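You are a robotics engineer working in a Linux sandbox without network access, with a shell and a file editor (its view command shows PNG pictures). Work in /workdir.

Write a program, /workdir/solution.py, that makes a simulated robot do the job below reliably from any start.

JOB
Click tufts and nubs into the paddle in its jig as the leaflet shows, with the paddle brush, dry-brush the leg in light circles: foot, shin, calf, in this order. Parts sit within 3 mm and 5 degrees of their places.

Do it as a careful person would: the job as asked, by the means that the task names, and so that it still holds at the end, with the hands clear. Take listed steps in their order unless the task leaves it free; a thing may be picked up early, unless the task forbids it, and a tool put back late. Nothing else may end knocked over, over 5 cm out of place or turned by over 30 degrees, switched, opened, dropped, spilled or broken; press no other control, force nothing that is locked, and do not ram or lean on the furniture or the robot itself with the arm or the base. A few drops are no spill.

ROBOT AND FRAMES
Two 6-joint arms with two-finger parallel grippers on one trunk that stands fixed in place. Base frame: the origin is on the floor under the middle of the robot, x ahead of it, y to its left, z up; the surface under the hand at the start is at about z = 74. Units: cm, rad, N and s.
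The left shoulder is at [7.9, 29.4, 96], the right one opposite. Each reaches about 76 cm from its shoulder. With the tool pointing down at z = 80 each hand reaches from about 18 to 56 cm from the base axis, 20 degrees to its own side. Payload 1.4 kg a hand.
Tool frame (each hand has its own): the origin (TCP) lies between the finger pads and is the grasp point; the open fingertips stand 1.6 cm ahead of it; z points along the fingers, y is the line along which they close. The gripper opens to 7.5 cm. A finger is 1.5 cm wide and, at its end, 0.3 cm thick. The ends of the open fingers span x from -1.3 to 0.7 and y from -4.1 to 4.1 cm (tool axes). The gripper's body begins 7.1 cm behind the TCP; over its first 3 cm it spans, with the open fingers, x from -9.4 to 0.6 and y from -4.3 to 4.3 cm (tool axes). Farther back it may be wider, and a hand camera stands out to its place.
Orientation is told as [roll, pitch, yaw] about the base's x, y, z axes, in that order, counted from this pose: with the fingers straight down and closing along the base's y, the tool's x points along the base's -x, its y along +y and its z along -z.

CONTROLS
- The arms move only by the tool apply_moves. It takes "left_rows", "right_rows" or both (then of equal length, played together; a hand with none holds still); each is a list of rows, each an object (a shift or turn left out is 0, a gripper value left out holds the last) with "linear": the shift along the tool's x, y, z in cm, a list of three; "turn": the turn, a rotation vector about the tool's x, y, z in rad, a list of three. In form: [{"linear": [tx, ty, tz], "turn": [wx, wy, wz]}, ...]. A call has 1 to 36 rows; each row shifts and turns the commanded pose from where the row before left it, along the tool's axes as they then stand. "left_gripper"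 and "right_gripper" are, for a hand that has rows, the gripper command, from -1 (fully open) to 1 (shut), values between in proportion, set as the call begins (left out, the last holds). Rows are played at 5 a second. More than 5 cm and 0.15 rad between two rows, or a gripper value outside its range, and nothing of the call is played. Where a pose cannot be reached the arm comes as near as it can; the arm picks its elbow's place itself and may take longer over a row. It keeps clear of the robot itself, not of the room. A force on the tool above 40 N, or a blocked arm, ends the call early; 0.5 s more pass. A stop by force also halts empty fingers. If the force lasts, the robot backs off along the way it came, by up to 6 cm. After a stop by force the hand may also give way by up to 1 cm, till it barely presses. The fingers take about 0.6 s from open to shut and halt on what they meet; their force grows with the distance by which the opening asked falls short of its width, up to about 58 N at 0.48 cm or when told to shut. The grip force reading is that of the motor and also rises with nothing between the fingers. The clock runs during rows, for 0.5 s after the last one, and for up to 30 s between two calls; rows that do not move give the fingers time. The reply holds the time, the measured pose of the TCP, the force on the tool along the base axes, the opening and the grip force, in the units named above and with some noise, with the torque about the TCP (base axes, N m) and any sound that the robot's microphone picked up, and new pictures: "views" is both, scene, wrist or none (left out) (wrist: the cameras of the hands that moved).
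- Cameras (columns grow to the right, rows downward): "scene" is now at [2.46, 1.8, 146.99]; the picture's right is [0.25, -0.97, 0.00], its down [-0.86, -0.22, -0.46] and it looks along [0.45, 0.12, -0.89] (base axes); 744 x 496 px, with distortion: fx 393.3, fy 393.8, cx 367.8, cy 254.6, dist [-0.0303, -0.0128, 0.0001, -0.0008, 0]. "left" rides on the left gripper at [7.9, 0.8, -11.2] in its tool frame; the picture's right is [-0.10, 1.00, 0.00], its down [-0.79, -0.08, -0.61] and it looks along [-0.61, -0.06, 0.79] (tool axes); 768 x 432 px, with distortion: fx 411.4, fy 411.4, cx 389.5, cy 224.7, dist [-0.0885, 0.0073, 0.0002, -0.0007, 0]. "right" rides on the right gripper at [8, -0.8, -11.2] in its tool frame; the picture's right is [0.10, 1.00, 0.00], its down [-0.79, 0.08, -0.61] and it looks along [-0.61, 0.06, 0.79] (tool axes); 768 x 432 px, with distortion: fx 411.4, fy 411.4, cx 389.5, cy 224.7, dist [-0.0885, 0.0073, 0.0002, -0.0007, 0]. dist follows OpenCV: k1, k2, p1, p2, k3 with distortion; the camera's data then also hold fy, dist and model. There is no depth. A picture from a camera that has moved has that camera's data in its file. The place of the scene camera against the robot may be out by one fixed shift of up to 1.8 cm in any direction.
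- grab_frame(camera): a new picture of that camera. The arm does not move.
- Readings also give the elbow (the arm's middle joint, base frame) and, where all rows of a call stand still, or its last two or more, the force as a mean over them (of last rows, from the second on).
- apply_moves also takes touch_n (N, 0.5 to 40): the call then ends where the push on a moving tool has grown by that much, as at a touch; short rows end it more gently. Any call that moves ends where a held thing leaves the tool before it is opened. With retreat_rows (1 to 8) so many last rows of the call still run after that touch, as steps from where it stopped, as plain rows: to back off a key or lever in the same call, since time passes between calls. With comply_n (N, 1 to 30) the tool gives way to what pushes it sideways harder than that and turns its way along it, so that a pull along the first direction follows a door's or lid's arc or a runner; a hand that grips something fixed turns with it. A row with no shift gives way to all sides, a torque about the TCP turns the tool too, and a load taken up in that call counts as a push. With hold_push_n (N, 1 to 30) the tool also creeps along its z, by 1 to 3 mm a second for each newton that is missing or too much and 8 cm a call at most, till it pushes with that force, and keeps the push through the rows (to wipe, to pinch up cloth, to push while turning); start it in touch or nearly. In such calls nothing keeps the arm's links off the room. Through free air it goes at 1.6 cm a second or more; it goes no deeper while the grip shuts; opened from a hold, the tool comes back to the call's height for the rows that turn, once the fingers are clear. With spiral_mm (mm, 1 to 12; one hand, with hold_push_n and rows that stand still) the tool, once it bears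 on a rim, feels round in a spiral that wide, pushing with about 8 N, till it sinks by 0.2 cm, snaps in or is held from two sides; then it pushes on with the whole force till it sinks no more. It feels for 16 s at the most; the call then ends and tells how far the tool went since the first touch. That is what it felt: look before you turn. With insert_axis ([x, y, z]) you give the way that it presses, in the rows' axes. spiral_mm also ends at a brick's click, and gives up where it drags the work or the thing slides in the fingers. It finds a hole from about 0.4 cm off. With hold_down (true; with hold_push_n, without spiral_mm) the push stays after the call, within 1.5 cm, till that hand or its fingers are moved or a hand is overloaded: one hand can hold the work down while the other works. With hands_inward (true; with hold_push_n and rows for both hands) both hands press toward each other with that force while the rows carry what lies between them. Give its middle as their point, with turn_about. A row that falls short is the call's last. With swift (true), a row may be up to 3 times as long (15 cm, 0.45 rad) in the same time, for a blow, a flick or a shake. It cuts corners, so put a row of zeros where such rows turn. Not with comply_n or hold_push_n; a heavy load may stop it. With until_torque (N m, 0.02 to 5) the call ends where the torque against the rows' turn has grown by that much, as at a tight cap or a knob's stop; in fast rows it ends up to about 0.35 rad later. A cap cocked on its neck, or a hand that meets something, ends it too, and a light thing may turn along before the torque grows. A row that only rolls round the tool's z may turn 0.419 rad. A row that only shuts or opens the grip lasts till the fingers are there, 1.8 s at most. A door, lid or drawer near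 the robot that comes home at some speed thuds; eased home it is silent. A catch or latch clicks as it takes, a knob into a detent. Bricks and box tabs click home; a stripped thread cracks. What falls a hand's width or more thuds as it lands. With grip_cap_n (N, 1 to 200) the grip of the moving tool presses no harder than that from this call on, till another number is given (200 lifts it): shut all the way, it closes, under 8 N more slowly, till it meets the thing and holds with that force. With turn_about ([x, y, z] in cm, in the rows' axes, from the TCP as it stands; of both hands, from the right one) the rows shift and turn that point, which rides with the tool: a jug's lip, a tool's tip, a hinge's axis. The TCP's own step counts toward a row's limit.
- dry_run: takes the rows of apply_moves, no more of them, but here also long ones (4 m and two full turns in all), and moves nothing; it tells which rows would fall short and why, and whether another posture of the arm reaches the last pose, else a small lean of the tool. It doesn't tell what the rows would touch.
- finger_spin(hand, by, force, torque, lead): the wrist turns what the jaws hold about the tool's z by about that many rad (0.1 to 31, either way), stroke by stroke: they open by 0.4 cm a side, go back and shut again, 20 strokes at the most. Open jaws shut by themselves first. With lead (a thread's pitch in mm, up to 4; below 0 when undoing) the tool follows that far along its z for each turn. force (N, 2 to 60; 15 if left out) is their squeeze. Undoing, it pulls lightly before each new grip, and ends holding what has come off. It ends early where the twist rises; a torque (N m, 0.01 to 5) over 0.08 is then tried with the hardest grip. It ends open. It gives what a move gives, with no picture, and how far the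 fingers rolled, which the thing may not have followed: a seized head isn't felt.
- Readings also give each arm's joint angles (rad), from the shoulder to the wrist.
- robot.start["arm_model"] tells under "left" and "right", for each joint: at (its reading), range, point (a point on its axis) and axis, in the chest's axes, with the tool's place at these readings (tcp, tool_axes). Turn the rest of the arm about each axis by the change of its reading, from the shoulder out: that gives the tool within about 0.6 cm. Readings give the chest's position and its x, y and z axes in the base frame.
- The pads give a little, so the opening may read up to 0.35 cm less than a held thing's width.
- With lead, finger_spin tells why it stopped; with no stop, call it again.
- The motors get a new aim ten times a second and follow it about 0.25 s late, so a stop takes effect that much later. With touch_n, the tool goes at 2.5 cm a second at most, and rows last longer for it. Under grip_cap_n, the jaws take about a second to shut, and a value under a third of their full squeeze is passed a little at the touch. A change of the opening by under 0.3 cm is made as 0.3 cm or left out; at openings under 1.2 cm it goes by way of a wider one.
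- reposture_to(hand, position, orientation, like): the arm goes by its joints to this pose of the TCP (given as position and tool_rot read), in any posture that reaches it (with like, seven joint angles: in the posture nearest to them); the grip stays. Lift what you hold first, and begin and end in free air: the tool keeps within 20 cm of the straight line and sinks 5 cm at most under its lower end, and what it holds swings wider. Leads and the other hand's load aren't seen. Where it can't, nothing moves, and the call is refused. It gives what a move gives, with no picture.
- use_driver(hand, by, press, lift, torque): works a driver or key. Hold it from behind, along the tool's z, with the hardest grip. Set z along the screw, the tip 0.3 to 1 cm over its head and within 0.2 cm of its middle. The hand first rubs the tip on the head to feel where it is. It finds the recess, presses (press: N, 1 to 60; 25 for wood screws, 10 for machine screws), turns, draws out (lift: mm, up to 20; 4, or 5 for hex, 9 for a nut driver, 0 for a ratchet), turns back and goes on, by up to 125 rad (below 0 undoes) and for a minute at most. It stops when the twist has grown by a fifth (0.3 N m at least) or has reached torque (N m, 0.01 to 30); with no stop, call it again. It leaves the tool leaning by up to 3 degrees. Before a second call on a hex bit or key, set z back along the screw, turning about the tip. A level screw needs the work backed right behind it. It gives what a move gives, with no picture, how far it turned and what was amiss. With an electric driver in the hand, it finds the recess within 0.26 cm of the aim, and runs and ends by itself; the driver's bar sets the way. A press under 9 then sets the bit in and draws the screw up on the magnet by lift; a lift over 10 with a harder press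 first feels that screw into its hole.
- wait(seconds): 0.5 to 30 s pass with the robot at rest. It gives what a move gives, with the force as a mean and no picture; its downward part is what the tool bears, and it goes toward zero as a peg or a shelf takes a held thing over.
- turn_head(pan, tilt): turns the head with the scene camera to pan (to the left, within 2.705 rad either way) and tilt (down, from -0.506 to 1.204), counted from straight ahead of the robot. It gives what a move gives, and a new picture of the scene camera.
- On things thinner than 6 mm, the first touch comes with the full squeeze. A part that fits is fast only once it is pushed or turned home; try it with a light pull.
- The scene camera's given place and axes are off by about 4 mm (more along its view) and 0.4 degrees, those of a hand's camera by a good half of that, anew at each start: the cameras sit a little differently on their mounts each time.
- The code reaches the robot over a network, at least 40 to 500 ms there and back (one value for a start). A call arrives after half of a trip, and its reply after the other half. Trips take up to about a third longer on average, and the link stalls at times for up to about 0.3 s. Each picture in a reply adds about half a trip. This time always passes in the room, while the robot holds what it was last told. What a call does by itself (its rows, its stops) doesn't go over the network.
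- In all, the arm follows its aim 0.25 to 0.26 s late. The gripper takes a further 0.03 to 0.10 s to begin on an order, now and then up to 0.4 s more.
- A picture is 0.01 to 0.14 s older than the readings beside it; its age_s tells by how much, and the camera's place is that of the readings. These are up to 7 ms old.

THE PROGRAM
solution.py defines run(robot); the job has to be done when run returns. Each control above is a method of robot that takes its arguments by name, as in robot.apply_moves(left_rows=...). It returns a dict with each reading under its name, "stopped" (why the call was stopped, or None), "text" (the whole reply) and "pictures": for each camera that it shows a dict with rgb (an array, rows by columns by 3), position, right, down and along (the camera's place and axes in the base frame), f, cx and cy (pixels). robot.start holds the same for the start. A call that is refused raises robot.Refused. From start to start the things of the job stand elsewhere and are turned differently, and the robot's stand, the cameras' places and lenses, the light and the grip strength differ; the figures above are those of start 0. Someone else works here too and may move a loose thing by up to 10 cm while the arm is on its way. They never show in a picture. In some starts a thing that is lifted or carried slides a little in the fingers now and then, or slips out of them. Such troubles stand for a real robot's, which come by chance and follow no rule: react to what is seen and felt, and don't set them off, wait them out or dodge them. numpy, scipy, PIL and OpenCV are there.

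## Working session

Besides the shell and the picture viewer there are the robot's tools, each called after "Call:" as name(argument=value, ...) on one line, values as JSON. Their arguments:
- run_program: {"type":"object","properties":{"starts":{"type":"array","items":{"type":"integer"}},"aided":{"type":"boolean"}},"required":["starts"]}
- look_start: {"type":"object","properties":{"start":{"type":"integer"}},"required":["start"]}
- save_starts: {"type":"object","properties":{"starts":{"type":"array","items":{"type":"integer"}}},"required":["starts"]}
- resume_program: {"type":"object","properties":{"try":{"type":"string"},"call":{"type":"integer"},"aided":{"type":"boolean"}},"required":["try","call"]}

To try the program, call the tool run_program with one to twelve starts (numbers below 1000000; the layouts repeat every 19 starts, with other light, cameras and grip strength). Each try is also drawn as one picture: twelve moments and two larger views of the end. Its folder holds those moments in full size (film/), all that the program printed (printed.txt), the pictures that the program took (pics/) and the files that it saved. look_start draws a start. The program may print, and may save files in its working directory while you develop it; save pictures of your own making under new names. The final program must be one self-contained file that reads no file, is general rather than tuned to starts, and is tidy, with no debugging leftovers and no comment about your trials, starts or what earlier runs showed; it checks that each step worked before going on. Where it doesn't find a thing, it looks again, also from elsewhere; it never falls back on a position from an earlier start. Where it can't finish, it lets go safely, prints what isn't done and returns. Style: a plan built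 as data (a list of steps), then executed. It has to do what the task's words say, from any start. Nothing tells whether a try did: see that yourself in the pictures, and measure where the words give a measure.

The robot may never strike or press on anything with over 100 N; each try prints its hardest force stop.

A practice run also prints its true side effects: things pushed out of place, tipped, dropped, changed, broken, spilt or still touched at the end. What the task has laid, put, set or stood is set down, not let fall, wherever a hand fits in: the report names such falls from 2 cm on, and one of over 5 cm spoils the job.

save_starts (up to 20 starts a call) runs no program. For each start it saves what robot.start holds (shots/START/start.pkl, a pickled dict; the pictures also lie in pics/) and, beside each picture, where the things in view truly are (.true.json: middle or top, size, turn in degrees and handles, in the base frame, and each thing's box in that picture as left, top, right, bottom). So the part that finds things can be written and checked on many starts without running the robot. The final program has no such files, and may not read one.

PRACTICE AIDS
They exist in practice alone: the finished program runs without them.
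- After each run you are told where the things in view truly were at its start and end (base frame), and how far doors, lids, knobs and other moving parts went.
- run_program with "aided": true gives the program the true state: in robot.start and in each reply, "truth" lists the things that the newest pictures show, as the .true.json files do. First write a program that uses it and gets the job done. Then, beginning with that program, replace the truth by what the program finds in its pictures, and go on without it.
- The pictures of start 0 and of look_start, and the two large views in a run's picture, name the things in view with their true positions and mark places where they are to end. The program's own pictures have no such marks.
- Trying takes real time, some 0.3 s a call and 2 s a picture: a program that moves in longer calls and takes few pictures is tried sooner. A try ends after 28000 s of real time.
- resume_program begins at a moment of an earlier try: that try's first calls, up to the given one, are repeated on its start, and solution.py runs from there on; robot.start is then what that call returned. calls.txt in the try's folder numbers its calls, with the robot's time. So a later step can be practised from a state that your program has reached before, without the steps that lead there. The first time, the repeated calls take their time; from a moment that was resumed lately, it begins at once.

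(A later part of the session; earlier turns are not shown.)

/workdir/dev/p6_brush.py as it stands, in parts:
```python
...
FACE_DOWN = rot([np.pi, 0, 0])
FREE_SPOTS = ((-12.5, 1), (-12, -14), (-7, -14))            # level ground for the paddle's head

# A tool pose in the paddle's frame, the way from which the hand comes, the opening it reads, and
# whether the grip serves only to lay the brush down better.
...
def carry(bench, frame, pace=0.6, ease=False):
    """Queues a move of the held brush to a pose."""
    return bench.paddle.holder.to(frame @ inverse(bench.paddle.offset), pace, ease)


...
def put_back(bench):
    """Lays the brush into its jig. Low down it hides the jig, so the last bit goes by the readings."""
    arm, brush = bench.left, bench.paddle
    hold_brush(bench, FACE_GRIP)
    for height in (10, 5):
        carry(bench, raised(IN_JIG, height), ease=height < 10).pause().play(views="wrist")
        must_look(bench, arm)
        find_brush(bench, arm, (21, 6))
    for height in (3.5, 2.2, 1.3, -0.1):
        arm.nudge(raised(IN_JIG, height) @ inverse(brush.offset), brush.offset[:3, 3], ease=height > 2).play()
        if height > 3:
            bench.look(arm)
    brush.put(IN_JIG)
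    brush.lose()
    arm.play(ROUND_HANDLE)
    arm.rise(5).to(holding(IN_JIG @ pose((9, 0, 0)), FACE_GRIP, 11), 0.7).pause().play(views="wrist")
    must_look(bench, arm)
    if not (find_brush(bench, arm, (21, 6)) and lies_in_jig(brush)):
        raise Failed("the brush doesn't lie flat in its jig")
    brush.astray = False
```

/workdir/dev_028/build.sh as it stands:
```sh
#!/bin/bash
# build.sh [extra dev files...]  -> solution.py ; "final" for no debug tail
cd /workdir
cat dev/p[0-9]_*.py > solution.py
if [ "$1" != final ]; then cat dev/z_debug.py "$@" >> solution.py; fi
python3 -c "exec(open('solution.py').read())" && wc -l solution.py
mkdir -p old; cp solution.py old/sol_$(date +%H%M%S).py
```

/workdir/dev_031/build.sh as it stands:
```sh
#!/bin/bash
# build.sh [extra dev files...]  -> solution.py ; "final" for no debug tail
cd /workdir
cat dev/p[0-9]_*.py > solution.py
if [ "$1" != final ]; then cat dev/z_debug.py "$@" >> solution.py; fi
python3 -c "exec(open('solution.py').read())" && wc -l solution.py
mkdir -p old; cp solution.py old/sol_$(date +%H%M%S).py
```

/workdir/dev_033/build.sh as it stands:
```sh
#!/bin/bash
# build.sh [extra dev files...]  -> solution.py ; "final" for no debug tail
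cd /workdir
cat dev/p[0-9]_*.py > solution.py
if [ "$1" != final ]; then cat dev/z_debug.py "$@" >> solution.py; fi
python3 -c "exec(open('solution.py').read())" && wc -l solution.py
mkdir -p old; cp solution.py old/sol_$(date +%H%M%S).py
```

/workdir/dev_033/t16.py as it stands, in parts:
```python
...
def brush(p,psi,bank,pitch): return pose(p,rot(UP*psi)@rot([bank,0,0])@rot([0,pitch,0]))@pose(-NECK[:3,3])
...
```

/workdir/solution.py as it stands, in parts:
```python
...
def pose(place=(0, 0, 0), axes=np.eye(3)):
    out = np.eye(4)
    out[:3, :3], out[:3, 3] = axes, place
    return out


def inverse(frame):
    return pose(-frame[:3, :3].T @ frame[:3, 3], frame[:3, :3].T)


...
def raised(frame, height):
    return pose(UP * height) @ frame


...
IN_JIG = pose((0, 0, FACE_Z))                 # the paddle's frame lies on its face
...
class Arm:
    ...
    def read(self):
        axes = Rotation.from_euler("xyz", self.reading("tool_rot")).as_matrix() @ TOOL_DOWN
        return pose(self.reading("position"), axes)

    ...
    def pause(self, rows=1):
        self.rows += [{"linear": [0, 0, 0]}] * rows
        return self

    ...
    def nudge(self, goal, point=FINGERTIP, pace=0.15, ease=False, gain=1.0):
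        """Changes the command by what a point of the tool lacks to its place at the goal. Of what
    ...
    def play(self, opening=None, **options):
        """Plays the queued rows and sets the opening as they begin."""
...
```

```bash
cd /workdir; cat dev/p4_bench.py; cat dev/p7_leg.py
```

```text
# ---------------------------------------------------------------- where everything is

WRIST_BENDS = sorted(product((0, -0.11, 0.11), repeat=3), key=norm)[1:]


class Thing:
    """Something loose. It rides with its holder (an arm or the paddle), if it has one."""

    def __init__(self, kind, frame):
        self.kind, self.holder, self.offset = kind, None, frame
        self.astray = False             # whether it has to be looked for before it is used

    @property
    def frame(self):
        return self.holder.frame @ self.offset if self.holder else self.offset

    def put(self, frame, holder=None):
        self.holder, self.offset = holder, inverse(holder.frame) @ frame if holder else frame

    def lose(self):
        self.put(self.frame)
        self.astray = True


def level(shift, turn):
    """Shifts and turns, as for leeway(), of something that slides on a level surface."""
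    return np.array([shift, shift, 0]), turn * UP


class Bench:
    """What is known of the robot and the things, kept up to date from pictures."""

    def __init__(self, robot):
        self.link = Link(robot)
        self.left, self.right = self.arms = Arm(self.link, "left"), Arm(self.link, "right")
        self.paddle = Thing("paddle", IN_JIG)
        self.parts, self.leg = [], None
        self.filled = {}                # hole name: the part that was clicked into it
        self.grip = None                # how the brush is held
        self.grips_tried = []           # tool poses at which stray parts were gripped
        self.view = self.viewer = None  # the newest hand picture and the arm that took it
        self.base = pose()              # the robot's base, seen from the board, by the head camera

    def other(self, arm):
        return self.right if arm is self.left else self.left

    @property
    def in_jig(self):
        return not self.paddle.holder and not self.paddle.astray

    def part_solids(self, parts, eye):
        solids = []
        for part in sorted(parts, key=lambda p: -norm((p.frame[:3, 3] - eye) @ self.paddle.frame[:3, :2])):
            pieces = PART[part.kind] if part.holder in self.arms or part.astray else PART[part.kind][1:]
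            solids += far_first(placed(pieces, part.frame, part), eye)
        return solids

    def fit(self, solids, origin, freedom, reach=0, behind=(), front=(), **options):
        """Fits solids to the newest hand picture. All is in the board's frame, the result too:
        where the frame origin goes with them. freedom is the arguments of leeway()."""
        camera = self.viewer.camera
        back = inverse(camera)
        fit = self.view.fit(placed(solids, inverse(origin)), back @ origin,
                            np.kron(np.eye(2), back[:3, :3]) @ leeway(*freedom), reach,
                            placed(behind, back), placed(front, back), **options)
        return fit._replace(frame=camera @ fit.frame)

    def brush_solids(self, eye):
        fitted = self.part_solids([p for p in self.parts if p.holder is self.paddle], eye)
        if apply(inverse(self.paddle.frame), eye)[2] > 0:
            return placed(PADDLE, self.paddle.frame) + fitted
        return fitted + placed([s for s in PADDLE if s.name != "hole"], self.paddle.frame)

    def layers(self):
        """The solids of the board, of the paddle if it lies there, and of the viewing hand."""
        arm = self.viewer
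        eye = arm.camera[:3, 3]
        loose, held = (self.part_solids([p for p in self.parts if p.holder is holder], eye) for holder in (None, arm))
        brush, hand = self.brush_solids(eye), arm.fingers + held
        return (BOARD + loose, brush, hand) if self.in_jig else (BOARD + loose, [], brush + hand)

    def look(self, arm):
        """Finds from a new picture where the hand truly is, and how the paddle lies in its jig."""
        self.view, self.viewer = self.link.view(arm.side), arm
        known = int(arm.seen_from is not None and norm(arm.frame[:3, 3] - arm.seen_from) < 40)
        found = (any(self.find_hand(reaches) for reaches in [(15,)] * known + [(60, 9), (120, 21, 9)])
                 or any(self.find_hand((54, 12), wrist) for wrist in WRIST_BENDS * (not known)))
        if not self.in_jig:
            return found
        if not found:
            before = self.paddle.frame
            for turn in (0, 0.06, -0.06, 0.13, -0.13):
                self.paddle.put(IN_JIG @ pose(axes=rot(UP * turn)))
                if self.find_hand((60, 9)):
                    break
            else:
                self.paddle.put(before)
                return False
        if norm(arm.frame[:2, 3]) < 12:
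            board, paddle, hand = self.layers()
            on_board = self.fit(board, IN_JIG, level(0.2, 0.015), 6, front=paddle + hand)
            on_paddle = self.fit(paddle, self.paddle.frame, level(0.2, 0.015), 6, board, hand)
            if min(on_board.support, on_paddle.support) > 0.45:
                self.paddle.put(IN_JIG @ inverse(on_board.frame) @ on_paddle.frame)
                self.find_hand((6,))
        return True

    def find_hand(self, reaches, wrist=(0, 0, 0)):
        arm = self.viewer
        board, paddle, hand = self.layers()
        tool = arm.frame
        shown = tool @ inverse(arm.bent(wrist))
        for reach in reaches:
            fit = self.fit(placed(board + paddle, shown), tool, (1, 0.05), reach, front=hand)
            shown = fit.frame @ inverse(tool) @ shown
        found = fit.support > 0.5 and fit.samples > 90
        if found:
            arm.correct(inverse(shown) @ tool)
        return found

    def fit_part(self, part, freedom, reach=0):
        """Fits one part, turning it about its head, to the newest hand picture."""
        arm = self.viewer
        eye = arm.camera[:3, 3]
        solids = self.part_solids(self.parts, eye)
        mine = [index for index, solid in enumerate(solids) if solid.name is part]
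        behind = BOARD + placed(PADDLE, self.paddle.frame) + solids[:mine[0]] + arm.fingers
        return self.fit(solids[mine[0]:mine[-1] + 1], part.frame, freedom, reach, behind, solids[mine[-1] + 1:],
                        spacing=2.0)


def park(bench, arm, aside=0.6):
    """Takes the hand up and out to its own side."""
    heading = aside * np.sign(arm.pivots[0, 1])
    spot = pose(arm.pivots[0] + rot(UP * heading) @ (26, 0, 6), tool_axes(heading, 0.1))
    if norm(gap(arm.command, spot)) > 1:
        arm.rise(np.clip(spot[2, 3] - 4 - arm.command[2, 3], 0, 6), 0.7).queue(spot).play()


def clear_hands(bench):
    for arm in bench.arms:
        park(bench, arm)


def search_from_above(view, camera, sketch, height):
    """The level pose at which a sketch (solids, lowest first) best matches the picture."""
    pitch = 0.5
    low, high = sketch[0].points.min(0)[:2], sketch[0].points.max(0)[:2]
    pattern = np.zeros((*np.round((high - low) / pitch).astype(int), 3), np.float32)
    for solid in sketch:
        corners = np.round((solid.points[:, :2] - low)[:, ::-1] / pitch * 8).astype(np.int32)
        cv2.fillConvexPoly(pattern, cv2.convexHull(corners), (CHANNELS @ COLOUR[solid.colour]).tolist(), shift=3)
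    middle = camera[:3, 3] + camera[:3, 2] * (height - camera[2, 3]) / camera[2, 2]
    steps = np.arange(-70, 70, pitch)
    grid = np.stack(np.meshgrid(steps, steps, [height], indexing="ij"), -1)[:, :, 0]
    found = []
    for turn in np.arange(-0.8, 0.81, 0.05):
        frame = pose((*middle[:2], 0), rot(UP * turn))
        points = apply(inverse(camera) @ frame, grid)
        points[..., 2] = np.maximum(points[..., 2], 1)
        match = cv2.matchTemplate(view.sample(view.project(points)), pattern, cv2.TM_CCOEFF_NORMED)
        row, column = np.unravel_index(match.argmax(), match.shape)
        found.append((match.max(), frame @ pose((steps[row] - low[0], steps[column] - low[1], 0))))
    return max(found, key=first)[1]


def board_in(view):
    """The board's pose in the head camera's frame, or None."""
    model = BOARD + masking(placed(PADDLE, IN_JIG))
    sketch = [Solid("board", rounded(-21, 8, -32, 7, BOARD_Z, 0.1), "board", 0)] + model
    frame = inverse(view.frame) @ search_from_above(view, view.frame, sketch, PLATE_Z)
    freedom = leeway(1.5, np.array([0.004, 0.004, 0.05]), frame[:3, :3], -frame[:3, 2] * PLATE_Z)
    for reach in (12, 3):
        fit = view.fit(model, frame, freedom, reach, spacing=2.0)
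        frame = fit.frame
    return frame if min(fit.support, fit.by_name.get("rack", 0)) > 0.6 else None


def leg_in(view, board):
    """The leg's pose in the board's frame, from the head camera's picture, or None."""
    sketch = [Solid("board", rounded(-12, 12, -22, 22, 0, 0.1), "board", 0)] + LEG
    frame = board @ raised(search_from_above(view, inverse(board), sketch, SKIN_Z - 1.5), SKIN_Z)
    for reach in (6, 3):
        fit = view.fit(LEG, frame, leeway(*level(1, 0.05), frame[:3, :3]), reach, spacing=2.0)
        frame = fit.frame
    return inverse(board) @ frame if fit.support > 0.6 else None


def overviews(bench):
    """With the hands parked, yields head pictures that show the board, and its pose in each."""
    clear_hands(bench)
    pan, tilt = bench.link.robot.start["head pan, tilt"]
    for aside, down in ((0, 0), (0.3, -0.1), (-0.3, -0.1), (0.7, -0.2), (-0.7, -0.2), (0, -0.4), (0, 0)):
        bench.link("turn_head", pan=float(pan + aside), tilt=float(min(tilt + down, 1.2)))
        view = bench.link.view("scene")
        board = board_in(view)
        if board is not None:
            seen = view.frame @ board @ IN_JIG
            base = IN_JIG @ inverse(pose(seen[:3, 3], rot(UP * heading_of(seen[:3, 0]))))
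            for arm in bench.arms:
                arm.base = base @ inverse(bench.base) @ arm.base
            bench.base = base
            yield view, board
    raise Failed("the head camera doesn't find what it looks for")


def tone(colour):
    return np.log(np.asarray(colour, np.float32) + 15)


def unlike(change):
    """The size of a change of tone; mere brightness counts for less."""
    return norm(change - 0.6 * change.mean(-1, keepdims=True), axis=-1)


def tone_at(view, back, points):
    """The middling tone at some points of the board's frame."""
    pixels = np.clip(view.project(apply(back, points)), 0, view.size - 1)
    return tone(np.median(view.rgb[tuple(np.round(pixels).astype(int).T[::-1])], axis=0))


def find_cameras(bench):
    """Finds from the fingers in its picture where each hand camera truly sits."""
    for arm in bench.arms:
        view = bench.link.view(arm.side)
        fit = max((view.fit(finger_solids(arm.opening), raised(inverse(arm.eye), farther), leeway(0.17, 0.001), 12,
                            backdrop="plate") for farther in (0, -0.35, 0.35, -0.7, 0.7)), key=support)
        if fit.support < 0.58:
            raise Failed(f"the {arm.side} hand's camera doesn't find the fingers")
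        arm.eye = inverse(fit.frame)


def find_board(bench):
    """Finds the board and what stands in the rack."""
    view, board = next(overviews(bench))
    kinds = [kind for kind, _ in LEAFLET]
    tones = [tone_at(view, board, ring(x, y, PLATE_Z + 1.6, 0.25)) - tone_at(view, board, ring(x, y, PLATE_Z, 2.2))
             + tone(COLOUR["plate"]) for x, y in SOCKETS]
    costs = [[unlike(seen - tone(COLOUR[kind])) for kind in kinds] for seen in tones]
    bench.parts = [Thing(kinds[column], pose((*SOCKETS[row], PLATE_Z - PEG)))
                   for row, column in zip(*linear_sum_assignment(costs))]


# ---------------------------------------------------------------- brushing the leg

BRISTLES = np.array([0.5, 0, HEIGHT["pale"] - PEG])    # the middle of their ends, in the paddle's frame
CIRCLE = 5.6                                           # the label asks for over 4 cm across
LIGHT_FORCES = (2.5, 3.0, 3.0, 3.5, 3.5)               # round after round; the label allows 8 N


def fit_leg(bench, leg, reaches):
    """Corrects where the leg lies, and how the hand stands above it, from the newest picture."""
    arm = bench.viewer
    tool, shown = arm.frame, pose()
    for reach in reaches:
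        fit = bench.fit(placed(LEG, shown @ leg), tool, (1, 0.04), reach, front=bench.layers()[2], spacing=6.0)
        shown = fit.frame @ inverse(tool) @ shown
    if fit.support > 0.65:
        seen = shown @ leg
        bench.leg = pose((*seen[:2, 3], SKIN_Z), rot(UP * heading_of(seen[:3, 0])))
        arm.correct(bench.leg @ inverse(seen) @ tool)
    return fit.support > 0.65


def look_at_leg(bench, arm):
    bench.view, bench.viewer = bench.link.view(arm.side), arm
    return fit_leg(bench, bench.leg, (12, 6)) or fit_leg(bench, bench.leg, (33, 12, 6))


def speckle(bench, patch):
    """How speckled a patch is in the newest hand picture; bare skin is smooth."""
    steps = np.arange(-1.2, 1.3, 0.2)
    grid = np.stack(np.meshgrid(steps, steps, [0]), -1)[:, :, 0] + PATCHES[patch]
    light = bench.view.sample(bench.view.project(apply(inverse(bench.viewer.camera) @ bench.leg, grid)))[..., 0]
    return np.percentile(np.abs(np.diff(light)), 85) / light.mean()


def brushing(bench, patch, height, aside=(0, 0)):
    """The brush's pose with its bristles level, so high above a patch and so far beside it."""
    spot = apply(bench.leg, PATCHES[patch])
    axes = rot(UP * (bench.left.bearing(spot) - 1.05)) @ FACE_DOWN
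    return pose(spot + UP * height + axes @ ((*aside, 0) - BRISTLES), axes)


def find_leg(bench):
    for view, board in overviews(bench):
        bench.leg = leg_in(view, board)
        if bench.leg is not None:
            return


def hold_over_foot(bench):
    """The way between the leg and the hands' meeting place leads through here."""
    carry(bench, brushing(bench, "foot", 14, (5, 0)), 0.8).play()


def inspect(bench, patch):
    """Holds the brush aside to look at a patch; True if it is flaky."""
    for attempt in range(3):
        if attempt:
            find_leg(bench)
        carry(bench, brushing(bench, patch, 7 + 2 * attempt, (10, 6))).pause().play(views="wrist")
        if look_at_leg(bench, bench.left):
            return speckle(bench, patch) > 0.06
    raise Failed("the hand camera doesn't find the leg")


def touch_skin(bench, start, sag):
    """Lowers the brush till the skin holds it back, and so learns how it is pitched in the hand."""
    arm, brush = bench.left, bench.paddle
    for height in np.arange(2.0, -4.1, -0.5):
        arm.step_to(arm.joints_for(raised(start, height) @ inverse(brush.offset))[0] + sag)
        arm.pause().play()
        reached = apply(brush.frame, BRISTLES)[2] - SKIN_Z
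        if reached - height > 0.45:
            lever = np.cross(arm.frame[:3, 1], apply(brush.frame, BRISTLES) - arm.frame[:3, 3])[2]
            brush.offset = pose(axes=rot([0, -reached / lever, 0])) @ brush.offset
            return
    raise Failed("the bristles don't meet the skin")


def brush_patch(bench, patch):
    """Brushes a patch in circles till its flakes are gone."""
    arm, brush = bench.left, bench.paddle

    def on_circle(angle, height=0.0):
        return pose(rot(UP * angle)[:, 0] * CIRCLE / 2) @ brushing(bench, patch, height)

    hold_brush(bench, BACK_GRIP)
    inspect(bench, patch)
    for force in LIGHT_FORCES:
        carry(bench, on_circle(0, 5)).pause()
        carry(bench, on_circle(0, 3), 0.3).pause().play(views="wrist")
        if not look_at_leg(bench, arm):
            arm.rise(4)
            inspect(bench, patch)
            continue
        sag = arm.aim - arm.joints
        touch_skin(bench, on_circle(0), sag)
        for angle in np.linspace(0, 8 * np.pi, 72):
            push = force * (0.5 * rot(UP * angle)[:, 1] - UP)
            arm.step_to(arm.joints_for(on_circle(angle) @ inverse(brush.offset))[0] + sag
                        + arm.strain(push, apply(brush.offset, BRISTLES)))
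        arm.play()
        arm.rise(5)
        if not inspect(bench, patch):
            return
    raise Failed("the flakes don't come off")
```

```bash
cd /workdir; python3 - <<'E'
p='dev/p6_brush.py'; s=open(p).read()
s=s.replace('''FREE_SPOTS = ((-12.5, 1), (-12, -14), (-7, -14))            # level ground for the paddle's head
''','''FREE_SPOTS = ((-12.5, 1), (-12, -14), (-7, -14))            # level ground for the paddle's head
LANDING = pose((-0.28, 0.12, 0)) @ IN_JIG                   # well clear of the jig's far pins
''')
s=s.replace('''        carry(bench, raised(IN_JIG, height), ease=height < 10).pause().play(views="wrist")''','''        carry(bench, raised(LANDING, height), ease=height < 10).pause().play(views="wrist")''')
s=s.replace('''        arm.nudge(raised(IN_JIG, height) @ inverse(brush.offset), brush.offset[:3, 3], ease=height > 2).play()''','''        arm.nudge(raised(LANDING, height) @ inverse(brush.offset), brush.offset[:3, 3], ease=height > 2).play()''')
open(p,'w').write(s)
# normalise spacing between parts
import glob
fs=sorted(glob.glob('dev/p[0-9]_*.py'))
for f in fs:
    s=open(f).read().strip('\n')
    open(f,'w').write(s+('\n' if f==fs[-1] else '\n\n\n'))
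E
dev/build.sh final; python3 -m pyflakes solution.py 2>&1 | head; python3 -m pycodestyle --max-line-length=120 solution.py 2>&1 | head; awk 'length>120' solution.py | head; grep -n -B3 -A2 '^# ------' solution.py | head -80
```

```text
1890 solution.py
python3.13: No module named pyflakes
python3.13: No module named pycodestyle
    [Solid("handle", handle_piece(-20.15, -5, 0), "wood", 0.3), Solid("cord", handle_piece(-17.7, -8.6, 0.08), "cord", 0.2),
        hand = bench.fit(placed(flank, tool), tool, along_pads(0.5, 0.003, tool), reach, front=other.fingers, spacing=2.0)
    + [Solid("leaflet", np.array([(11, 32, 77), (18, -14, 77), (30, -14, 77), (30, 32, 77)]) + (0.6 * up, 0, up), "card", 0)
20-    """A step could not be done."""
21-
22-
23:# ---------------------------------------------------------------- poses
24-
25-UP = np.array([0.0, 0.0, 1.0])
--
77-    return float(np.arctan2(norm(np.cross(a, b)), np.dot(a, b)))
78-
79-
80:# ---------------------------------------------------------------- the things' shapes
81-
82-TABLE_Z, BOARD_Z, PLATE_Z = 74.0, 75.4, 76.6  # tops of the table, of the board, of rack and jig
--
214-    return np.vstack(np.kron(np.kron(shares, shares), shares) @ pieces)
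215-
216-
217:# ---------------------------------------------------------------- fitting outlines to pictures
218-
219-CHANNELS = np.array([[0.25, 0.25, 0.25], [0.7, 0, -0.7], [0.45, -0.9, 0.45]], np.float32)
--
366-    return sorted(solids, key=lambda s: -norm(s.points.mean(0) - eye))
367-
368-
369:# ---------------------------------------------------------------- the arms
370-
371-JOINTS = [0, 1, 3, 4, 5, 6]           # the third reading belongs to no joint
--
611-        return apply(goal, point) - apply(self.frame, point)
612-
613-
614:# ---------------------------------------------------------------- where everything is
615-
616-WRIST_BENDS = sorted(product((0, -0.11, 0.11), repeat=3), key=norm)[1:]
--
854-                   for row, column in zip(*linear_sum_assignment(costs))]
855-
856-
857:# ---------------------------------------------------------------- clicking the parts in
858-
859-CARRY_Z = 83.3    # a carried part's foot clears the fitted tufts at this height
--
1182-        raise Failed("a part doesn't click home")
1183-
1184-
1185:# ---------------------------------------------------------------- handling the brush
1186-
1187-HANDLE_Z = -0.8                       # the handle's middle, from the paddle's face
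--
1417-    brush.astray = False
1418-
1419-
1420:# ---------------------------------------------------------------- brushing the leg
1421-
1422-BRISTLES = np.array([0.5, 0, HEIGHT["pale"] - PEG])    # the middle of their ends, in the paddle's frame
--
1524-    raise Failed("the flakes don't come off")
1525-
1526-
1527:# ---------------------------------------------------------------- after a mishap
1528-
1529-TILTS = (-0.6, -0.45, -0.3, -0.15, 0.1, 0.3, 0.45, 0.55, 0.65, 0.75)
--
1847-        clear_hands(bench)
1848-
1849-
1850:# ---------------------------------------------------------------- the plan
1851-
1852-ATTEMPTS = 6
```

```bash
cd /workdir; cat dev/p5_assembly.py; cat dev/p8_mishaps.py
```

```text
# ---------------------------------------------------------------- clicking the parts in

CARRY_Z = 83.3    # a carried part's foot clears the fitted tufts at this height
TOUCH = 10        # a push that the joints' friction doesn't explain


def grip_on(kind, heading, tilt, depth=1.0, beyond=0.0):
    """The tool's pose in the frame of an upright part, with the fingertips so deep below its top
    and so far beyond its axis."""
    axes = tool_axes(heading, tilt)
    return pose(UP * (HEIGHT[kind] - depth) - axes @ (FINGERTIP + (beyond, 0, 0)), axes)


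def least_tilt(arm, place, aside=0.0):
    """The hand leans outward the more, the farther it has to reach."""
    for tilt in np.arange(0.28, 0.8, 0.03):
        goal = pose(place) @ grip_on("pale", arm.bearing(place) + aside, tilt)
        if arm.reaches(raised(goal, 3)):
            return tilt
    return 9.0


def finger_room(points, parts):
    """The least gap between some points of the fingers and some upright parts."""
    room = 9.0
    for part in parts:
        local = apply(inverse(part.frame), points)
        beside, above = norm(local[:, :2], axis=1) - WIDTH[part.kind] / 2, local[:, 2] - HEIGHT[part.kind]
        room = min(room, np.maximum(beside, above).min())
    return room


def seat(bench, hole):
    """The pose of a part that is home in a hole."""
    return bench.paddle.frame @ pose((*HOLES[hole], -PEG))


def choose_part(bench, kind, hole):
    """The part, arm and tilt for a hole, such that the hands need lean little for the whole kind."""
    parts = [p for p in bench.parts if p.kind == kind and p.holder is None]
    holes = [h for k, h in LEAFLET if k == kind and h not in bench.filled]
    at_parts, at_holes = (np.array([[least_tilt(arm, frame[:3, 3]) for arm in bench.arms] for frame in frames])
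                          for frames in ([p.frame for p in parts], [seat(bench, h) for h in holes]))
    tilts = np.maximum(at_holes[:, None], at_parts)
    costs = tilts + [0.06 * (arm is not (bench.viewer or bench.left)) for arm in bench.arms]
    row = holes.index(hole)
    column = dict(zip(*linear_sum_assignment(costs.min(2) ** 6)))[row]
    side = costs[row, column].argmin()
    if tilts[row, column, side] > 1:
        raise Failed("the part is out of reach")
    return parts[column], bench.arms[side], tilts[row, column, side]


def way_in(bench, arm, kind, hole, tilt):
    """The heading and the grip that leave the fingers most room between the fitted parts."""
    home = pose(seat(bench, hole)[:3, 3])
    near = [part for part in bench.filled.values() if norm(part.frame[:3, 3] - home[:3, 3]) < 3.5]
    fingers = hand_points(WIDTH[kind] + 0.2)
    fingers = fingers[fingers[:, 2] > -1.4]
    options = []
    for aside in np.arange(-1.25, 1.26, 0.125):
        heading = arm.bearing(home[:3, 3]) + aside
        if aside == 0 or arm.reaches(raised(home @ grip_on(kind, heading, tilt), 2)):
            for depth, beyond in product((1.0, 1.2) if kind == "nub" else (0.8, 1.0), (-0.35, -0.15, 0.1, 0.3)):
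                room = finger_room(apply(home @ grip_on(kind, heading, tilt, depth, beyond), fingers), near)
                merit = min(3 * room, room + 0.4, 0.9) + 0.3 * depth - 0.15 * abs(aside) - 0.2 * abs(beyond - 0.1)
                options.append((merit, heading, (tilt, depth, beyond)))
    return max(options)[1:]


def must_look(bench, arm):
    """Looks, if need be again from higher up and, where the hand is free, from farther back."""
    if not bench.look(arm):
        back = 5 * arm.frame[:3, 0] * (1, 1, 0) * (arm.frame[2, 3] > CARRY_Z + 1)
        arm.rise(2).shift(back).pause().play(views="wrist")
        if not bench.look(arm):
            raise Failed("the hand camera doesn't find the board")


def hover(bench, arm, place, heights, aside=0.0, look=must_look):
    """Looks at a place from some heights. The camera looks ahead, so the hand stays short of it."""
    park(bench, bench.other(arm))
    heading, room = arm.bearing(place) + aside, norm(place[:2] - arm.shoulder[:2]) - 24
    for height in heights:
        spot = (*place[:2], PLATE_Z) + rot(UP * heading) @ (-min(height, room), 0, height)
        goal = pose(spot) @ grip_on("pale", heading, min(least_tilt(arm, spot, aside), 0.8))
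        arm.to(goal, 0.8).pause().play(WIDE, views="wrist")
        look(bench, arm)


def survey(bench, side):
    """Looks at the rack from above, to learn how far an arm's readings are off."""
    hover(bench, getattr(bench, side), (0, -15 if side == "left" else -20), (11, 8))


def pick(bench, arm, part, goal, width, wander=0.06):
    """Grips a part with the tool at a goal and queues its lifting. Between the closing
    fingers the part may wander by about so much."""
    above = raised(goal, CARRY_Z - part.frame[2, 3])
    look = must_look if goal[0, 3] < JIG[1] else Bench.look     # beyond the jig, little of the board shows
    if bench.viewer is not arm or part.astray:
        park(bench, bench.other(arm))
        arm.to(raised(above, 1), 0.8).pause().play(views="wrist")
        bench.look(arm)
    arm.to(above, 0.8).to(raised(goal, 2.3), 0.3, ease=True).pause().play(width + 1.6, views="wrist")
    look(bench, arm)
    fit = bench.fit_part(part, level(2 * wander, 0), 6)
    if fit.support < 0.3:
        raise Failed("the part is not where it was")
    goal = pose(gap(part.frame, fit.frame)[:3]) @ goal
    part.put(fit.frame)
    for attempt in range(4):
        arm.nudge(goal, ease=True, gain=0.55 if attempt else 0.9).play(views="wrist")
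        look(bench, arm)
        if norm(arm.miss(goal) @ goal[:3, :3] * (1, 0.7, 0.8)) < 0.16 + 0.04 * attempt:
            break
        if arm.push > 1.5 * TOUCH:
            raise Failed("something is in the fingers' way")
    arm.pause(2).play(0, views="wrist")
    look(bench, arm)
    if abs(arm.opening + 0.2 - width) > 0.4:
        raise Failed("the fingers missed the part")
    resting = bench.fit_part(part, (np.array([wander, wander, 0.01]), wander / 2), 50 * wander)
    lifted = bench.fit_part(part, (np.array([0.02, 0.02, 0.3]), 0.02), 12)
    part.put((lifted if lifted.support > resting.support + 0.15 else resting).frame, arm)
    arm.rise(1, 0.12).rise(CARRY_Z - part.frame[2, 3] - 0.5).pause()


def fit_held(bench, part):
    """Fits a held part to its own hand's picture, which tells nothing along the line of sight."""
    arm = part.holder
    lever = part.frame[:3, 3] - apply(arm.frame, FINGERTIP - (0, 0, 0.5))
    sight = part.frame[:3, 3] - arm.camera[:3, 3]
    across = arm.frame[:3, 1]
    upward = np.cross(sight, across) / norm(sight)
    axes = np.array([upward, across, np.cross(upward, across)]).T
    return bench.fit_part(part, (np.array([0.1, 0.05, 0.005]), np.array([0.02, 0.005, 0.02]), axes, lever), 9)


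def still_held(bench, part):
    """Looks whether the part sits in the fingers as it did."""
    if part.holder.opening < EMPTY:
        raise Failed("the part slipped out")
    must_look(bench, part.holder)
    fit = fit_held(bench, part)
    steady = fit.support > 0.28 and norm(gap(part.frame, fit.frame)[:3]) < 0.15
    if steady and fit.support > (0.35 if part.kind == "nub" else 0.5):
        part.put(fit.frame, part.holder)
    return steady


def along_pads(shift, turn, tool):
    """Shifts and turns, as for leeway(), of something that slides between a tool's fingers."""
    return np.array([shift, 0, shift]), np.array([0, turn, 0]), tool[:3, :3]


def view_from_side(bench, part):
    """Holds a part before the other hand's camera, to see how it has slid or swung in the fingers."""
    arm, other = part.holder, bench.other(part.holder)
    place = apply(arm.base, (arm.pivots[0] + other.pivots[0]) / 2 + (36, 0, -2))
    arm.to(pose(place, tool_axes(arm.bearing(place), 0.3)), 0.8).play()
    other.to(pose(place, tool_axes(other.bearing(place), 0.6)) @ pose((9, 0, -12))).pause().play(WIDE, views="wrist")
    bench.view, bench.viewer = bench.link.view(other.side), other
    tool, eye = arm.frame, other.camera[:3, 3]
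    flank = finger_flank(np.sign(apply(inverse(tool), eye)[1]) * arm.opening / 2)
    for reach in (36, 6):
        hand = bench.fit(placed(flank, tool), tool, along_pads(0.5, 0.003, tool), reach, front=other.fingers, spacing=2.0)
        tool = hand.frame
    head, fits = pose(UP * (HEIGHT[part.kind] - 0.5)), []
    for swing in np.arange(-1.2, 1.3, 0.2):
        guess = tool @ moved(part.offset @ head, np.array([0, 0, 0, 0, swing, 0]))
        fits.append(bench.fit(far_first(placed(PART[part.kind], guess @ inverse(head)), eye), guess,
                              along_pads(0.2, 0.1, tool), 9, front=placed(flank[:1], tool), spacing=1.5))
    best = max(fits, key=lambda fit: fit.support * fit.samples ** 0.3)
    park(bench, other)
    if min(hand.support, best.support) < 0.45:
        raise Failed("the part is not to be seen from the side")
    part.offset = inverse(tool) @ best.frame @ inverse(head)
    bench.view, bench.viewer = bench.link.view(arm.side), arm
    part.put(fit_held(bench, part).frame, arm)


def feel_in(bench, arm, home, peg):
    """Wiggles a peg that has caught on the edge of its hole; how far it ends above and beside its seat."""
    for force in (2, 3, 0):
        must_look(bench, arm)
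        lack = arm.miss(home(), peg)
        above, beside = -lack[2], norm(lack[:2])
        if not force or above < 0.35 or beside > 0.25 or arm.push < TOUCH / 3:
            return above, beside
        arm.wiggle(force).play(views="wrist")


def try_peg(bench, part, home, wary):
    """Lines the peg up over its hole and lowers it; True if it has gone in. It isn't pushed where
    it meets the rim, nor, when wary, where the part seems to have moved in the fingers."""
    arm, peg = part.holder, apply(part.offset, UP * PEG / 2)
    above = raised(home(), CARRY_Z - (home() @ part.offset)[2, 3])
    arm.to(above, 0.8).pause().to(raised(home(), 3.4), 0.25, ease=True).pause().play(views="wrist")
    for attempt in range(6):
        if (not still_held(bench, part) and wary) or arm.push > TOUCH:
            return False
        if attempt == 5 or attempt and norm(arm.miss(home(), peg)[:2]) < 0.07 + 0.02 * attempt:
            break
        arm.nudge(raised(home(), 1.2), peg, ease=True, gain=0.55 if attempt else 0.9).play(views="wrist")
    for height, gain in ((0.3, 0.55), (-0.25, 1.0)):
        arm.nudge(raised(home(), height), peg, 0.07, gain=gain).play(views="wrist")
        above, beside = feel_in(bench, arm, home, peg)
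        if above > 0.45 and (height < 0 or beside > 0.2 or arm.push > TOUCH / 2):
            return False
    return True


def lower_peg(bench, part, home):
    """Guides the held part's peg into a hole; home() is the tool's pose once it is in."""
    arm, gripped, clicks = part.holder, part.offset, bench.link.clicks
    for attempt in range(4):
        if try_peg(bench, part, home, wary=not attempt):
            return
        arm.queue(arm.read, 0.15).pause().play()
        if bench.link.clicks > clicks:          # a jammed peg may snap in as the push is eased
            return
        arm.rise(2, 0.15).rise(4)
        view_from_side(bench, part)
        room = finger_room(apply(home(), hand_points(arm.opening)), bench.filled.values())
        slid, swung = norm(gap(gripped, part.offset)[:3]), angle_between(gripped[:3, 2], part.offset[:3, 2])
        if slid > 0.2 and (swung > 0.2 or room < 0.1 or not arm.reaches(raised(home(), 2))):
            raise Failed("the part sits askew in the fingers")
        if slid < 0.2:
            part.offset = moved(gripped, gap(gripped, part.offset) * np.repeat([0.5, 0.2], 3))
    raise Failed("the peg doesn't find its hole")


def over_hole(bench, part, hole, heading):
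    """The tool pose that holds the part upright in its seat."""
    axis = part.offset[:3, 2]
    axes = tool_axes(heading, np.arctan2(-axis[0], -axis[2]))
    axes = rot(np.cross(axes @ axis, UP)) @ axes
    return pose(seat(bench, hole)[:3, 3] - axes @ part.offset[:3, 3], axes)


def press_down(bench, arm, clicks):
    """Presses, harder and with a wiggle if need be, till so many parts have clicked; then eases off."""
    at_rest = arm.read
    for force, wiggle in ((14, 0), (5, 3), (4, 4)):
        if bench.link.clicks < clicks:
            arm.press(-UP * np.clip(30 - arm.push, 0, force), 0.08)
            (arm.wiggle(wiggle) if wiggle else arm.pause()).play()
    arm.queue(at_rest, 0.3).play()


def insert(bench, kind, hole):
    """Takes a part from the rack and presses it into its hole."""
    part, arm, tilt = choose_part(bench, kind, hole)
    heading, grip = way_in(bench, arm, kind, hole, tilt)
    place = part.frame[:3, 3]

    def home():
        return over_hole(bench, part, hole, heading)

    try:
        pick(bench, arm, part, pose(place) @ grip_on(kind, arm.bearing(place), *grip), WIDTH[kind])
        lower_peg(bench, part, home)
        press_down(bench, arm, len(bench.filled) + 1)
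    except Failed:
        if bench.link.clicks <= len(bench.filled):
            part.astray = True
            raise
    if arm.miss(home())[2] < -0.3:              # the paddle has come up with the part
        arm.rise(arm.miss(home())[2], 0.1).pause().play()
    note_fitted(bench, part, hole)
    arm.play(WIDTH[kind] + 0.3)
    arm.rise(1.5, 0.15).rise(4).play()


def note_fitted(bench, part, hole):
    part.put(seat(bench, hole), bench.paddle)
    bench.filled[hole] = part


def press_home(bench, hole):
    """Presses on top of a part that stands in its hole, with the corner of the shut fingers."""
    part, corner = bench.filled[hole], FINGERTIP + (0.55, 0, 0)
    place = part.frame[:3, 3]
    arm = min(bench.arms, key=lambda a: least_tilt(a, place))
    axes = tool_axes(arm.bearing(place), least_tilt(arm, place))

    def goal(height):
        return pose(apply(part.frame, UP * (HEIGHT[part.kind] + height)) - axes @ corner, axes)

    hover(bench, arm, place, [6])
    clicks, there = bench.link.clicks, bench.fit_part(part, (0.1, 0.02), 3).support > 0.47
    if there:
        arm.to(goal(2), 0.4, ease=True).pause().play(0, views="wrist")
        for height, gain in ((0.8, 0.9), (0.7, 0.55), (-0.6, 0.55)):
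            must_look(bench, arm)
            arm.nudge(goal(height), corner, 0.1, height > 0, gain).play(views="wrist")
        must_look(bench, arm)
        there = arm.miss(goal(0), corner)[2] < 0.35 or bench.link.clicks > clicks
        if there:
            press_down(bench, arm, clicks + 1)
        arm.rise(1.5, 0.15).rise(3).play()
    if not there:
        bench.filled.pop(hole).lose()
        raise Failed(f"no part stands in the {hole} hole")


def click_in(bench, kind, hole):
    """Clicks a part into a hole, and any that has come out of an earlier one."""
    if not bench.in_jig:
        put_back(bench)
    for kind, hole in LEAFLET[:LEAFLET.index((kind, hole)) + 1]:
        for part in [p for p in bench.parts if p.astray and hole not in bench.filled]:
            stand_up(bench, part)
            if part.kind == kind and norm(gap(part.frame, seat(bench, hole))[:3]) < 0.5:
< truncated lines 316-364 >
...00):
    """The solids of all that is known to lie on the table, but for one thing."""
    loose = [part for part in bench.parts if not part.holder and part is not without]
    brush = bench.brush_solids(eye) if bench.in_jig and without is not bench.paddle else []
    return [PLANK] + placed(LEG, bench.leg) + BOARD + bench.part_solids(loose, eye) + brush


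def unexplained(bench, view, camera, thing):
    """For each pixel, how much more it looks like a thing than like what is known to be there."""
    known = scenery(bench, thing, camera[:3, 3])
    owners = view.paint(placed(known, inverse(camera)))[0]
    seen, expected = tone(view.rgb), tone([COLOUR[s.colour] for s in known + [PLANK]])[owners]
    seen -= np.median((seen - expected)[owners < len(known)], axis=0)
    mismatch = np.min([unlike(seen - tone(COLOUR[colour])) for colour in LOOKS[thing.kind]], axis=0)
    return np.maximum(0, np.minimum(unlike(seen - expected), 0.6) - mismatch)


def sightings(bench, view, camera, thing, height=0.8):
    """The likeliest places for a part, at a height above what it rests on."""
    eye, relief, evidence = camera[:3, 3], Relief(scenery(bench, thing)), unexplained(bench, view, camera, thing)
    size = 0.63 * view.focal[0] / norm(eye - thing.frame[:3, 3])
    blobs = cv2.GaussianBlur(evidence, (0, 0), size) - cv2.GaussianBlur(evidence, (0, 0), 2.5 * size)
    found = []
    for _ in range(40):
        _, strength, _, pixel = cv2.minMaxLoc(blobs)
        cv2.circle(blobs, pixel, int(4 * size), 0, -1)
        ray = camera[:3, :3] @ view.rays(pixel)
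        heights = np.array([TABLE_Z, BOARD_Z, PLATE_Z, FACE_Z, SKIN_Z]) + height
        points = eye + np.outer((heights - eye[2]) / min(ray[2], -0.05), ray)
        found += [(strength / (20 + norm(place - thing.frame[:3, 3])), place)
                  for place in points[np.abs(relief.gaps(points) - height) < 0.25]]
    return [place for _, place in sorted(found, key=lambda entry: -entry[0])]


def free_seats(bench, part):
    """Where a part's foot can go: in the rack's free sockets, and in the paddle's free holes."""
    seats = [(x, y, PLATE_Z - PEG) for x, y in SOCKETS] + [seat(bench, hole)[:3, 3] for hole in HOLES]
    others = np.array([other.frame[:3, 3] for other in bench.parts if other is not part])
    return [np.array(place) for place in seats if norm(others - place, axis=1).min() > 1]


def lying(kind, middle, heading):
    """The pose of a part on its side, with its head toward a heading."""
    return pose(middle, rot(UP * heading) @ rot([0, np.pi / 2, 0])) @ pose(-UP * HEIGHT[kind] / 2)


def foot_in(socket, axis):
    """Where the foot of a part is that leans in a socket."""
    lean = axis * (1, 1, 0)
    return socket + (UP - axis) * PEG / 2 + norm(lean) * (0.8 * UP - 0.25 * lean)


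def guesses_for(bench, part):
    """Fits of a stray part to the newest hand picture: on its side, on its peg, in a seat or leaning in one."""
    half = UP * HEIGHT[part.kind] / 2
    low, high = (sightings(bench, bench.view, bench.viewer.camera, part, height)[:2] for height in (0.8, half[2]))
    fits = []
    for guess in ([lying(part.kind, place, turn * np.pi / 8) for place in low for turn in range(16)]
                  + [pose(place - half) for place in high]):
        part.put(guess)
        fits.append(bench.fit_part(part, (np.array([0.4, 0.4, 0.03]), np.array([0.03, 0.03, 0.2])), 27))
    for free in free_seats(bench, part):
        if any(norm(free - place) < 5 for place in low + high):
            part.put(pose(free))
            fits.append(bench.fit_part(part, level(0.05, 0)))
        if any(norm(free - place) < 2.5 for place in low):
            for turn, lean in product(range(12), (0.65, 1.05)):
                axes = rot(UP * turn * np.pi / 6) @ rot([0, lean, 0])
                part.put(pose(foot_in(free, axes[:, 2]), axes))
                fits.append(bench.fit_part(part, (0.05, 0.1)))
    others = np.array([apply(other.frame, half) for other in bench.parts if other is not part])
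    return [fit for fit in fits if fit.support > 0.5 and norm(others - apply(fit.frame, half), axis=1).min() > 1.2]


def seated(bench, part, frame):
    return frame[2, 2] > 0.95 and any(norm(frame[:3, 3] - free) < 0.3 for free in free_seats(bench, part))


def find_part(bench, part):
    """Takes a hand camera to where the head camera shows something like the part, and to where
    it was. Each further look, from another side, tells between the poses that fit the one before."""
    view, board = next(overviews(bench))
    last = part.frame
    hints = [hint for hint in sightings(bench, view, inverse(board), part) if apply(inverse(bench.leg), hint)[1] < -20]
    missed_there = any(norm(gap(tool, last)[:3]) < 3 for tool in bench.grips_tried)
    hints.insert(3 if missed_there else 1, last[:3, 3])
    for hint in hints[:4]:
        arm = min(bench.arms, key=lambda a: norm(hint - a.shoulder))
        fits = []
        for aside in np.array([0, 0.7, 0.2]) * (1 if arm is bench.right else -1):
            part.put(pose(hint))
            hover(bench, arm, np.clip(hint[:2], (-15, -28), (3, 0)), [5], aside)
            options = []
            for fit in fits:
                part.put(fit.frame)
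                again = bench.fit_part(part, level(0.05, 0.03), 3)
                options.append((fit.support + again.support + 0.2 * seated(bench, part, fit.frame), again.frame))
            merit, frame = max(options, key=first, default=(0, pose(hint)))
            part.put(frame)
            if merit > 1.2:
                return
            fits = guesses_for(bench, part)
    part.put(last)
    raise Failed("the part is not to be seen")


def stray_grip(kind, frame, quarter, tilt):
    """The tool's pose on a part at some pose, and the width between the fingers. They close across
    the part, or on one that lies, from end to end if they are turned by an odd number of quarters."""
    axes, lies = tool_axes(heading_of(frame[:3, 2]) + quarter * np.pi / 2, tilt), abs(frame[2, 2]) < 0.7
    along, width = (HEIGHT[kind] / 2, HEIGHT[kind]) if lies and quarter % 2 else (HEIGHT[kind] - 1, WIDTH[kind])
    below = lies * (WIDTH[kind] / 2 - 0.25 - max(0.6 * np.sin(tilt), -0.8 * np.sin(tilt)))
    return pose(apply(frame, UP * along) - UP * below - axes @ FINGERTIP, axes), width


def can_go(arm, relief, tool, width):
    return relief.clears(tool, width + 1.6) and arm.reaches(tool) and arm.reaches(raised(tool, 6))


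def stands(bench, relief, arm, part):
    """The ways in which an arm can come to a free socket: the foot's place and the tool's axes."""
    sockets = sorted((free for free in free_seats(bench, part) if free[2] < PLATE_Z),
                     key=lambda free: abs(norm(free - arm.shoulder) - 42))
    tools = [(socket, pose(socket) @ grip_on(part.kind, arm.bearing(socket) + aside, tilt))
             for aside, socket, tilt in product((0, 0.7, -0.7, 1.4, -1.4), sockets[:3], TILTS)]
    return [(socket, tool[:3, :3]) for socket, tool in tools if can_go(arm, relief, tool, WIDTH[part.kind])]


def best_stand(ways, axis):
    """The least lean of a part whose axis is given in the tool's frame, and the way that has it."""
    leans = [max(angle_between(axes @ axis, UP), 0.2) for _, axes in ways]
    return (min(leans), ways[np.argmin(leans)]) if ways else (np.pi, None)


def stow(bench, part, socket, axes):
    """Sets the held part's peg into a socket and draws the part upright in a light grip."""
    arm, gripped = part.holder, UP * (HEIGHT[part.kind] - 1)

    def home():
        return pose(foot_in(socket, axes @ part.offset[:3, 2]) - axes @ part.offset[:3, 3], axes)

    lower_peg(bench, part, home)
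    way = socket + gripped - apply(part.frame, gripped)
    part.put(pose(socket))
    try:
        arm.pause(5).shift(way, 0.04).pause().play(0, grip_cap_n=3)
    finally:
        arm.play(WIDTH[part.kind] + 1.2, grip_cap_n=200)
    arm.rise(2, 0.15).rise(5).play()


def lay_down(bench, relief, part, takers):
    """Lays the held part down, turned so that one of some arms can lean far toward its peg."""
    arm, kind = part.holder, part.kind
    for tilt, cell, turn in product(TILTS[1:5], CELLS, sorted(np.arange(-3, 3.1, 0.25), key=abs)):
        frame, *nearly = (lying(kind, cell + UP * WIDTH[kind] / 2, heading_of(part.frame[:3, 2]) + turn + off)
                          for off in (0, -0.15, 0.15))
        axes = rot(UP * turn) @ arm.frame[:3, :3]
        tool = pose(apply(frame, UP * 1.6) - axes @ apply(part.offset, UP * 1.6), axes)
        if can_go(arm, relief, raised(tool, 0.3), arm.opening) and any(
                all(can_go(taker, relief, *stray_grip(kind, near, 0, tilt)) for near in nearly) for taker in takers):
            break
    else:
        raise Failed("there is no place for the part")
    arm.to(raised(tool, 6), 0.6).pause().to(raised(tool, 2.5), 0.3).pause().play(views="wrist")
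    for height in (1, 0):
        must_look(bench, arm)
        arm.nudge(raised(tool, height)).play(views="wrist")
    part.put(frame)
    arm.play(arm.opening + 1.2)
    arm.rise(2, 0.15).rise(5).play()


def take_stray_part(bench, relief, part, ways):
    """Picks a part up with the grip that gets it most nearly upright, rather not one tried before."""
    options = []
    for arm, quarter, tilt in product(bench.arms, range(4), TILTS):
        tool, width = stray_grip(part.kind, part.frame, quarter, tilt)
        if can_go(arm, relief, tool, width):
            lean = best_stand(ways[arm], part.frame[:3, 2] @ tool[:3, :3])[0]
            tries = sum(norm(gap(tool, old) * np.repeat([1, 5], 3)) < 1.2 for old in bench.grips_tried)
            options.append(((lean if lean < MOST_LEAN else width) + 0.1 * abs(tilt - 0.2) + tries, arm, tool, width))
    if not options:
        raise Failed("no hand gets at the part")
    _, arm, tool, width = min(options, key=first)
    bench.grips_tried.append(tool)
    pick(bench, arm, part, tool, width, 0.2)


def stand_up(bench, part):
    """Gets a stray part to stand in a socket. A hand takes it leaning one way and sets it in
    leaning the other; where there is no room for that, it first lays the part down elsewhere."""
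    for _ in range(6):
        if not part.holder:
            find_part(bench, part)
            if seated(bench, part, part.frame):
                part.astray = False
                return
        relief = Relief(scenery(bench, part))
        ways = {arm: stands(bench, relief, arm, part) for arm in bench.arms}
        if not part.holder:
            take_stray_part(bench, relief, part, ways)
        lean, way = best_stand(ways[part.holder], part.offset[:3, 2])
        if lean < MOST_LEAN + 0.15:
            stow(bench, part, *way)
        else:
            lay_down(bench, relief, part, [arm for arm in bench.arms if ways[arm]])
    raise Failed("the part doesn't stand in a socket")


def brush_in(bench, view, camera):
    """The level pose at which the paddle's shape covers most of what looks like it in the head picture."""
    pitch, corner = 0.5, (-35, -45, FACE_Z)
    grid = np.stack(np.mgrid[:94, :200, :1], -1)[:, :, 0] * pitch + corner
    pixels = view.project(apply(inverse(camera), grid)).astype(np.float32)
    above, found = cv2.remap(unexplained(bench, view, camera, bench.paddle), pixels, None, cv2.INTER_LINEAR), []
    above = np.minimum(above, 0.25)
    for heading in np.arange(0, 2 * np.pi, np.pi / 36):
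        shape = np.zeros((101, 101), np.float32)
        for solid in placed(PADDLE, pose(axes=rot(UP * heading))):
            cv2.fillConvexPoly(shape, cv2.convexHull(np.round(solid.points[:, 1::-1] / pitch + 50).astype(np.int32)), 1)
        match = cv2.filter2D(above, -1, shape - cv2.GaussianBlur(shape, (0, 0), 6), borderType=cv2.BORDER_CONSTANT)
        found.append((match.max(), pose(grid[np.unravel_index(match.argmax(), match.shape)], rot(UP * heading))))
    return max(found, key=first)[1]


def find_stray_brush(bench):
    """Finds the brush with the head camera, then with the left hand's on which side and how high it lies."""
    arm, brush = bench.left, bench.paddle
    for (aside, least), (view, board) in zip(((0, 0.6), (-0.7, 0.6), (0.7, 0.55), (0, 0.4)), overviews(bench)):
        eye, seen, fits = inverse(board)[:3, 3], brush_in(bench, view, inverse(board)), []
        brush.put(seen)
        hover(bench, arm, apply(seen, (-7, 0, 0)), [11], aside, look_around)
        for roll, *heights in product((0, np.pi, 1.75, -1.75, 0.8, -0.8), (76.5, 78.5, 80.5, 82.5), (75.5, 79)):
            head, end = (eye + (point - eye) * (height - eye[2]) / (point[2] - eye[2])
                         for point, height in zip(apply(seen, [(0, 0, 0), (-19, 0, 0)]), heights))
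            axes = rot(np.cross(seen[:3, 0], head - end) / norm(head - end)) @ seen[:3, :3] @ rot([roll, 0, 0])
            brush.put(pose(head, axes) @ pose(-UP * HANDLE_Z))
            fits.append((find_brush(bench, arm, (60, 21, 9, 6), (1, 0.1), least), brush.frame))
        found, frame = max(fits, key=first)
        brush.put(frame)
        if found:
            return
        park(bench, arm, 1.2)
    raise Failed("the brush is not to be seen")


def recover(bench):
    """Takes stock: notes what has left the hands, takes them clear, and finds board and paddle anew."""
    for thing in bench.parts + [bench.paddle]:
        if thing.holder in bench.arms and thing.holder.opening < EMPTY:
            thing.lose()
    holders = [thing.holder for thing in bench.parts + [bench.paddle]]
    for arm in sorted(bench.arms, key=lambda a: a in holders):
        if arm not in holders:
            arm.play(arm.opening + 1)
        if arm.frame[2, 3] < CARRY_Z + 5:
            arm.rise(2, 0.15).rise(5).play()
        elif arm not in holders and norm(gap(bench.left.frame, bench.right.frame)[:3]) < 20:
            arm.shift(-8 * arm.frame[:3, 2]).play()
        park(bench, arm)
    view, board = next(overviews(bench))
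    if bench.in_jig:
        brush = bench.paddle
        fit = view.fit(placed(bench.brush_solids(inverse(board)[:3, 3]), inverse(brush.frame)), board @ brush.frame,
                       leeway(*level(0.3, 0.05), board[:3, :3]), 3, placed(BOARD, board), spacing=2.0)
        if fit.support < 0.5:
            brush.lose()


def let_go(bench):
    """Sets down what the hands still hold, on the rack if nothing better works, and clears them."""
    for set_down in (put_back, lay_brush_down):
        with suppress(Failed):
            recover(bench)
            if bench.paddle.holder:
                set_down(bench)
    for thing in [t for t in bench.parts + [bench.paddle] if t.holder in bench.arms]:
        arm = thing.holder
        with suppress(Failed):
            arm.rise(5).shift((CELLS[1] - thing.frame[:3, 3]) * (1, 1, 0)).play()
            arm.rise(PLATE_Z - thing.frame[2, 3], 0.2).play(touch_n=8)
        with suppress(Failed):
            arm.play(ROUND_HANDLE)
    with suppress(Failed):
        clear_hands(bench)
```

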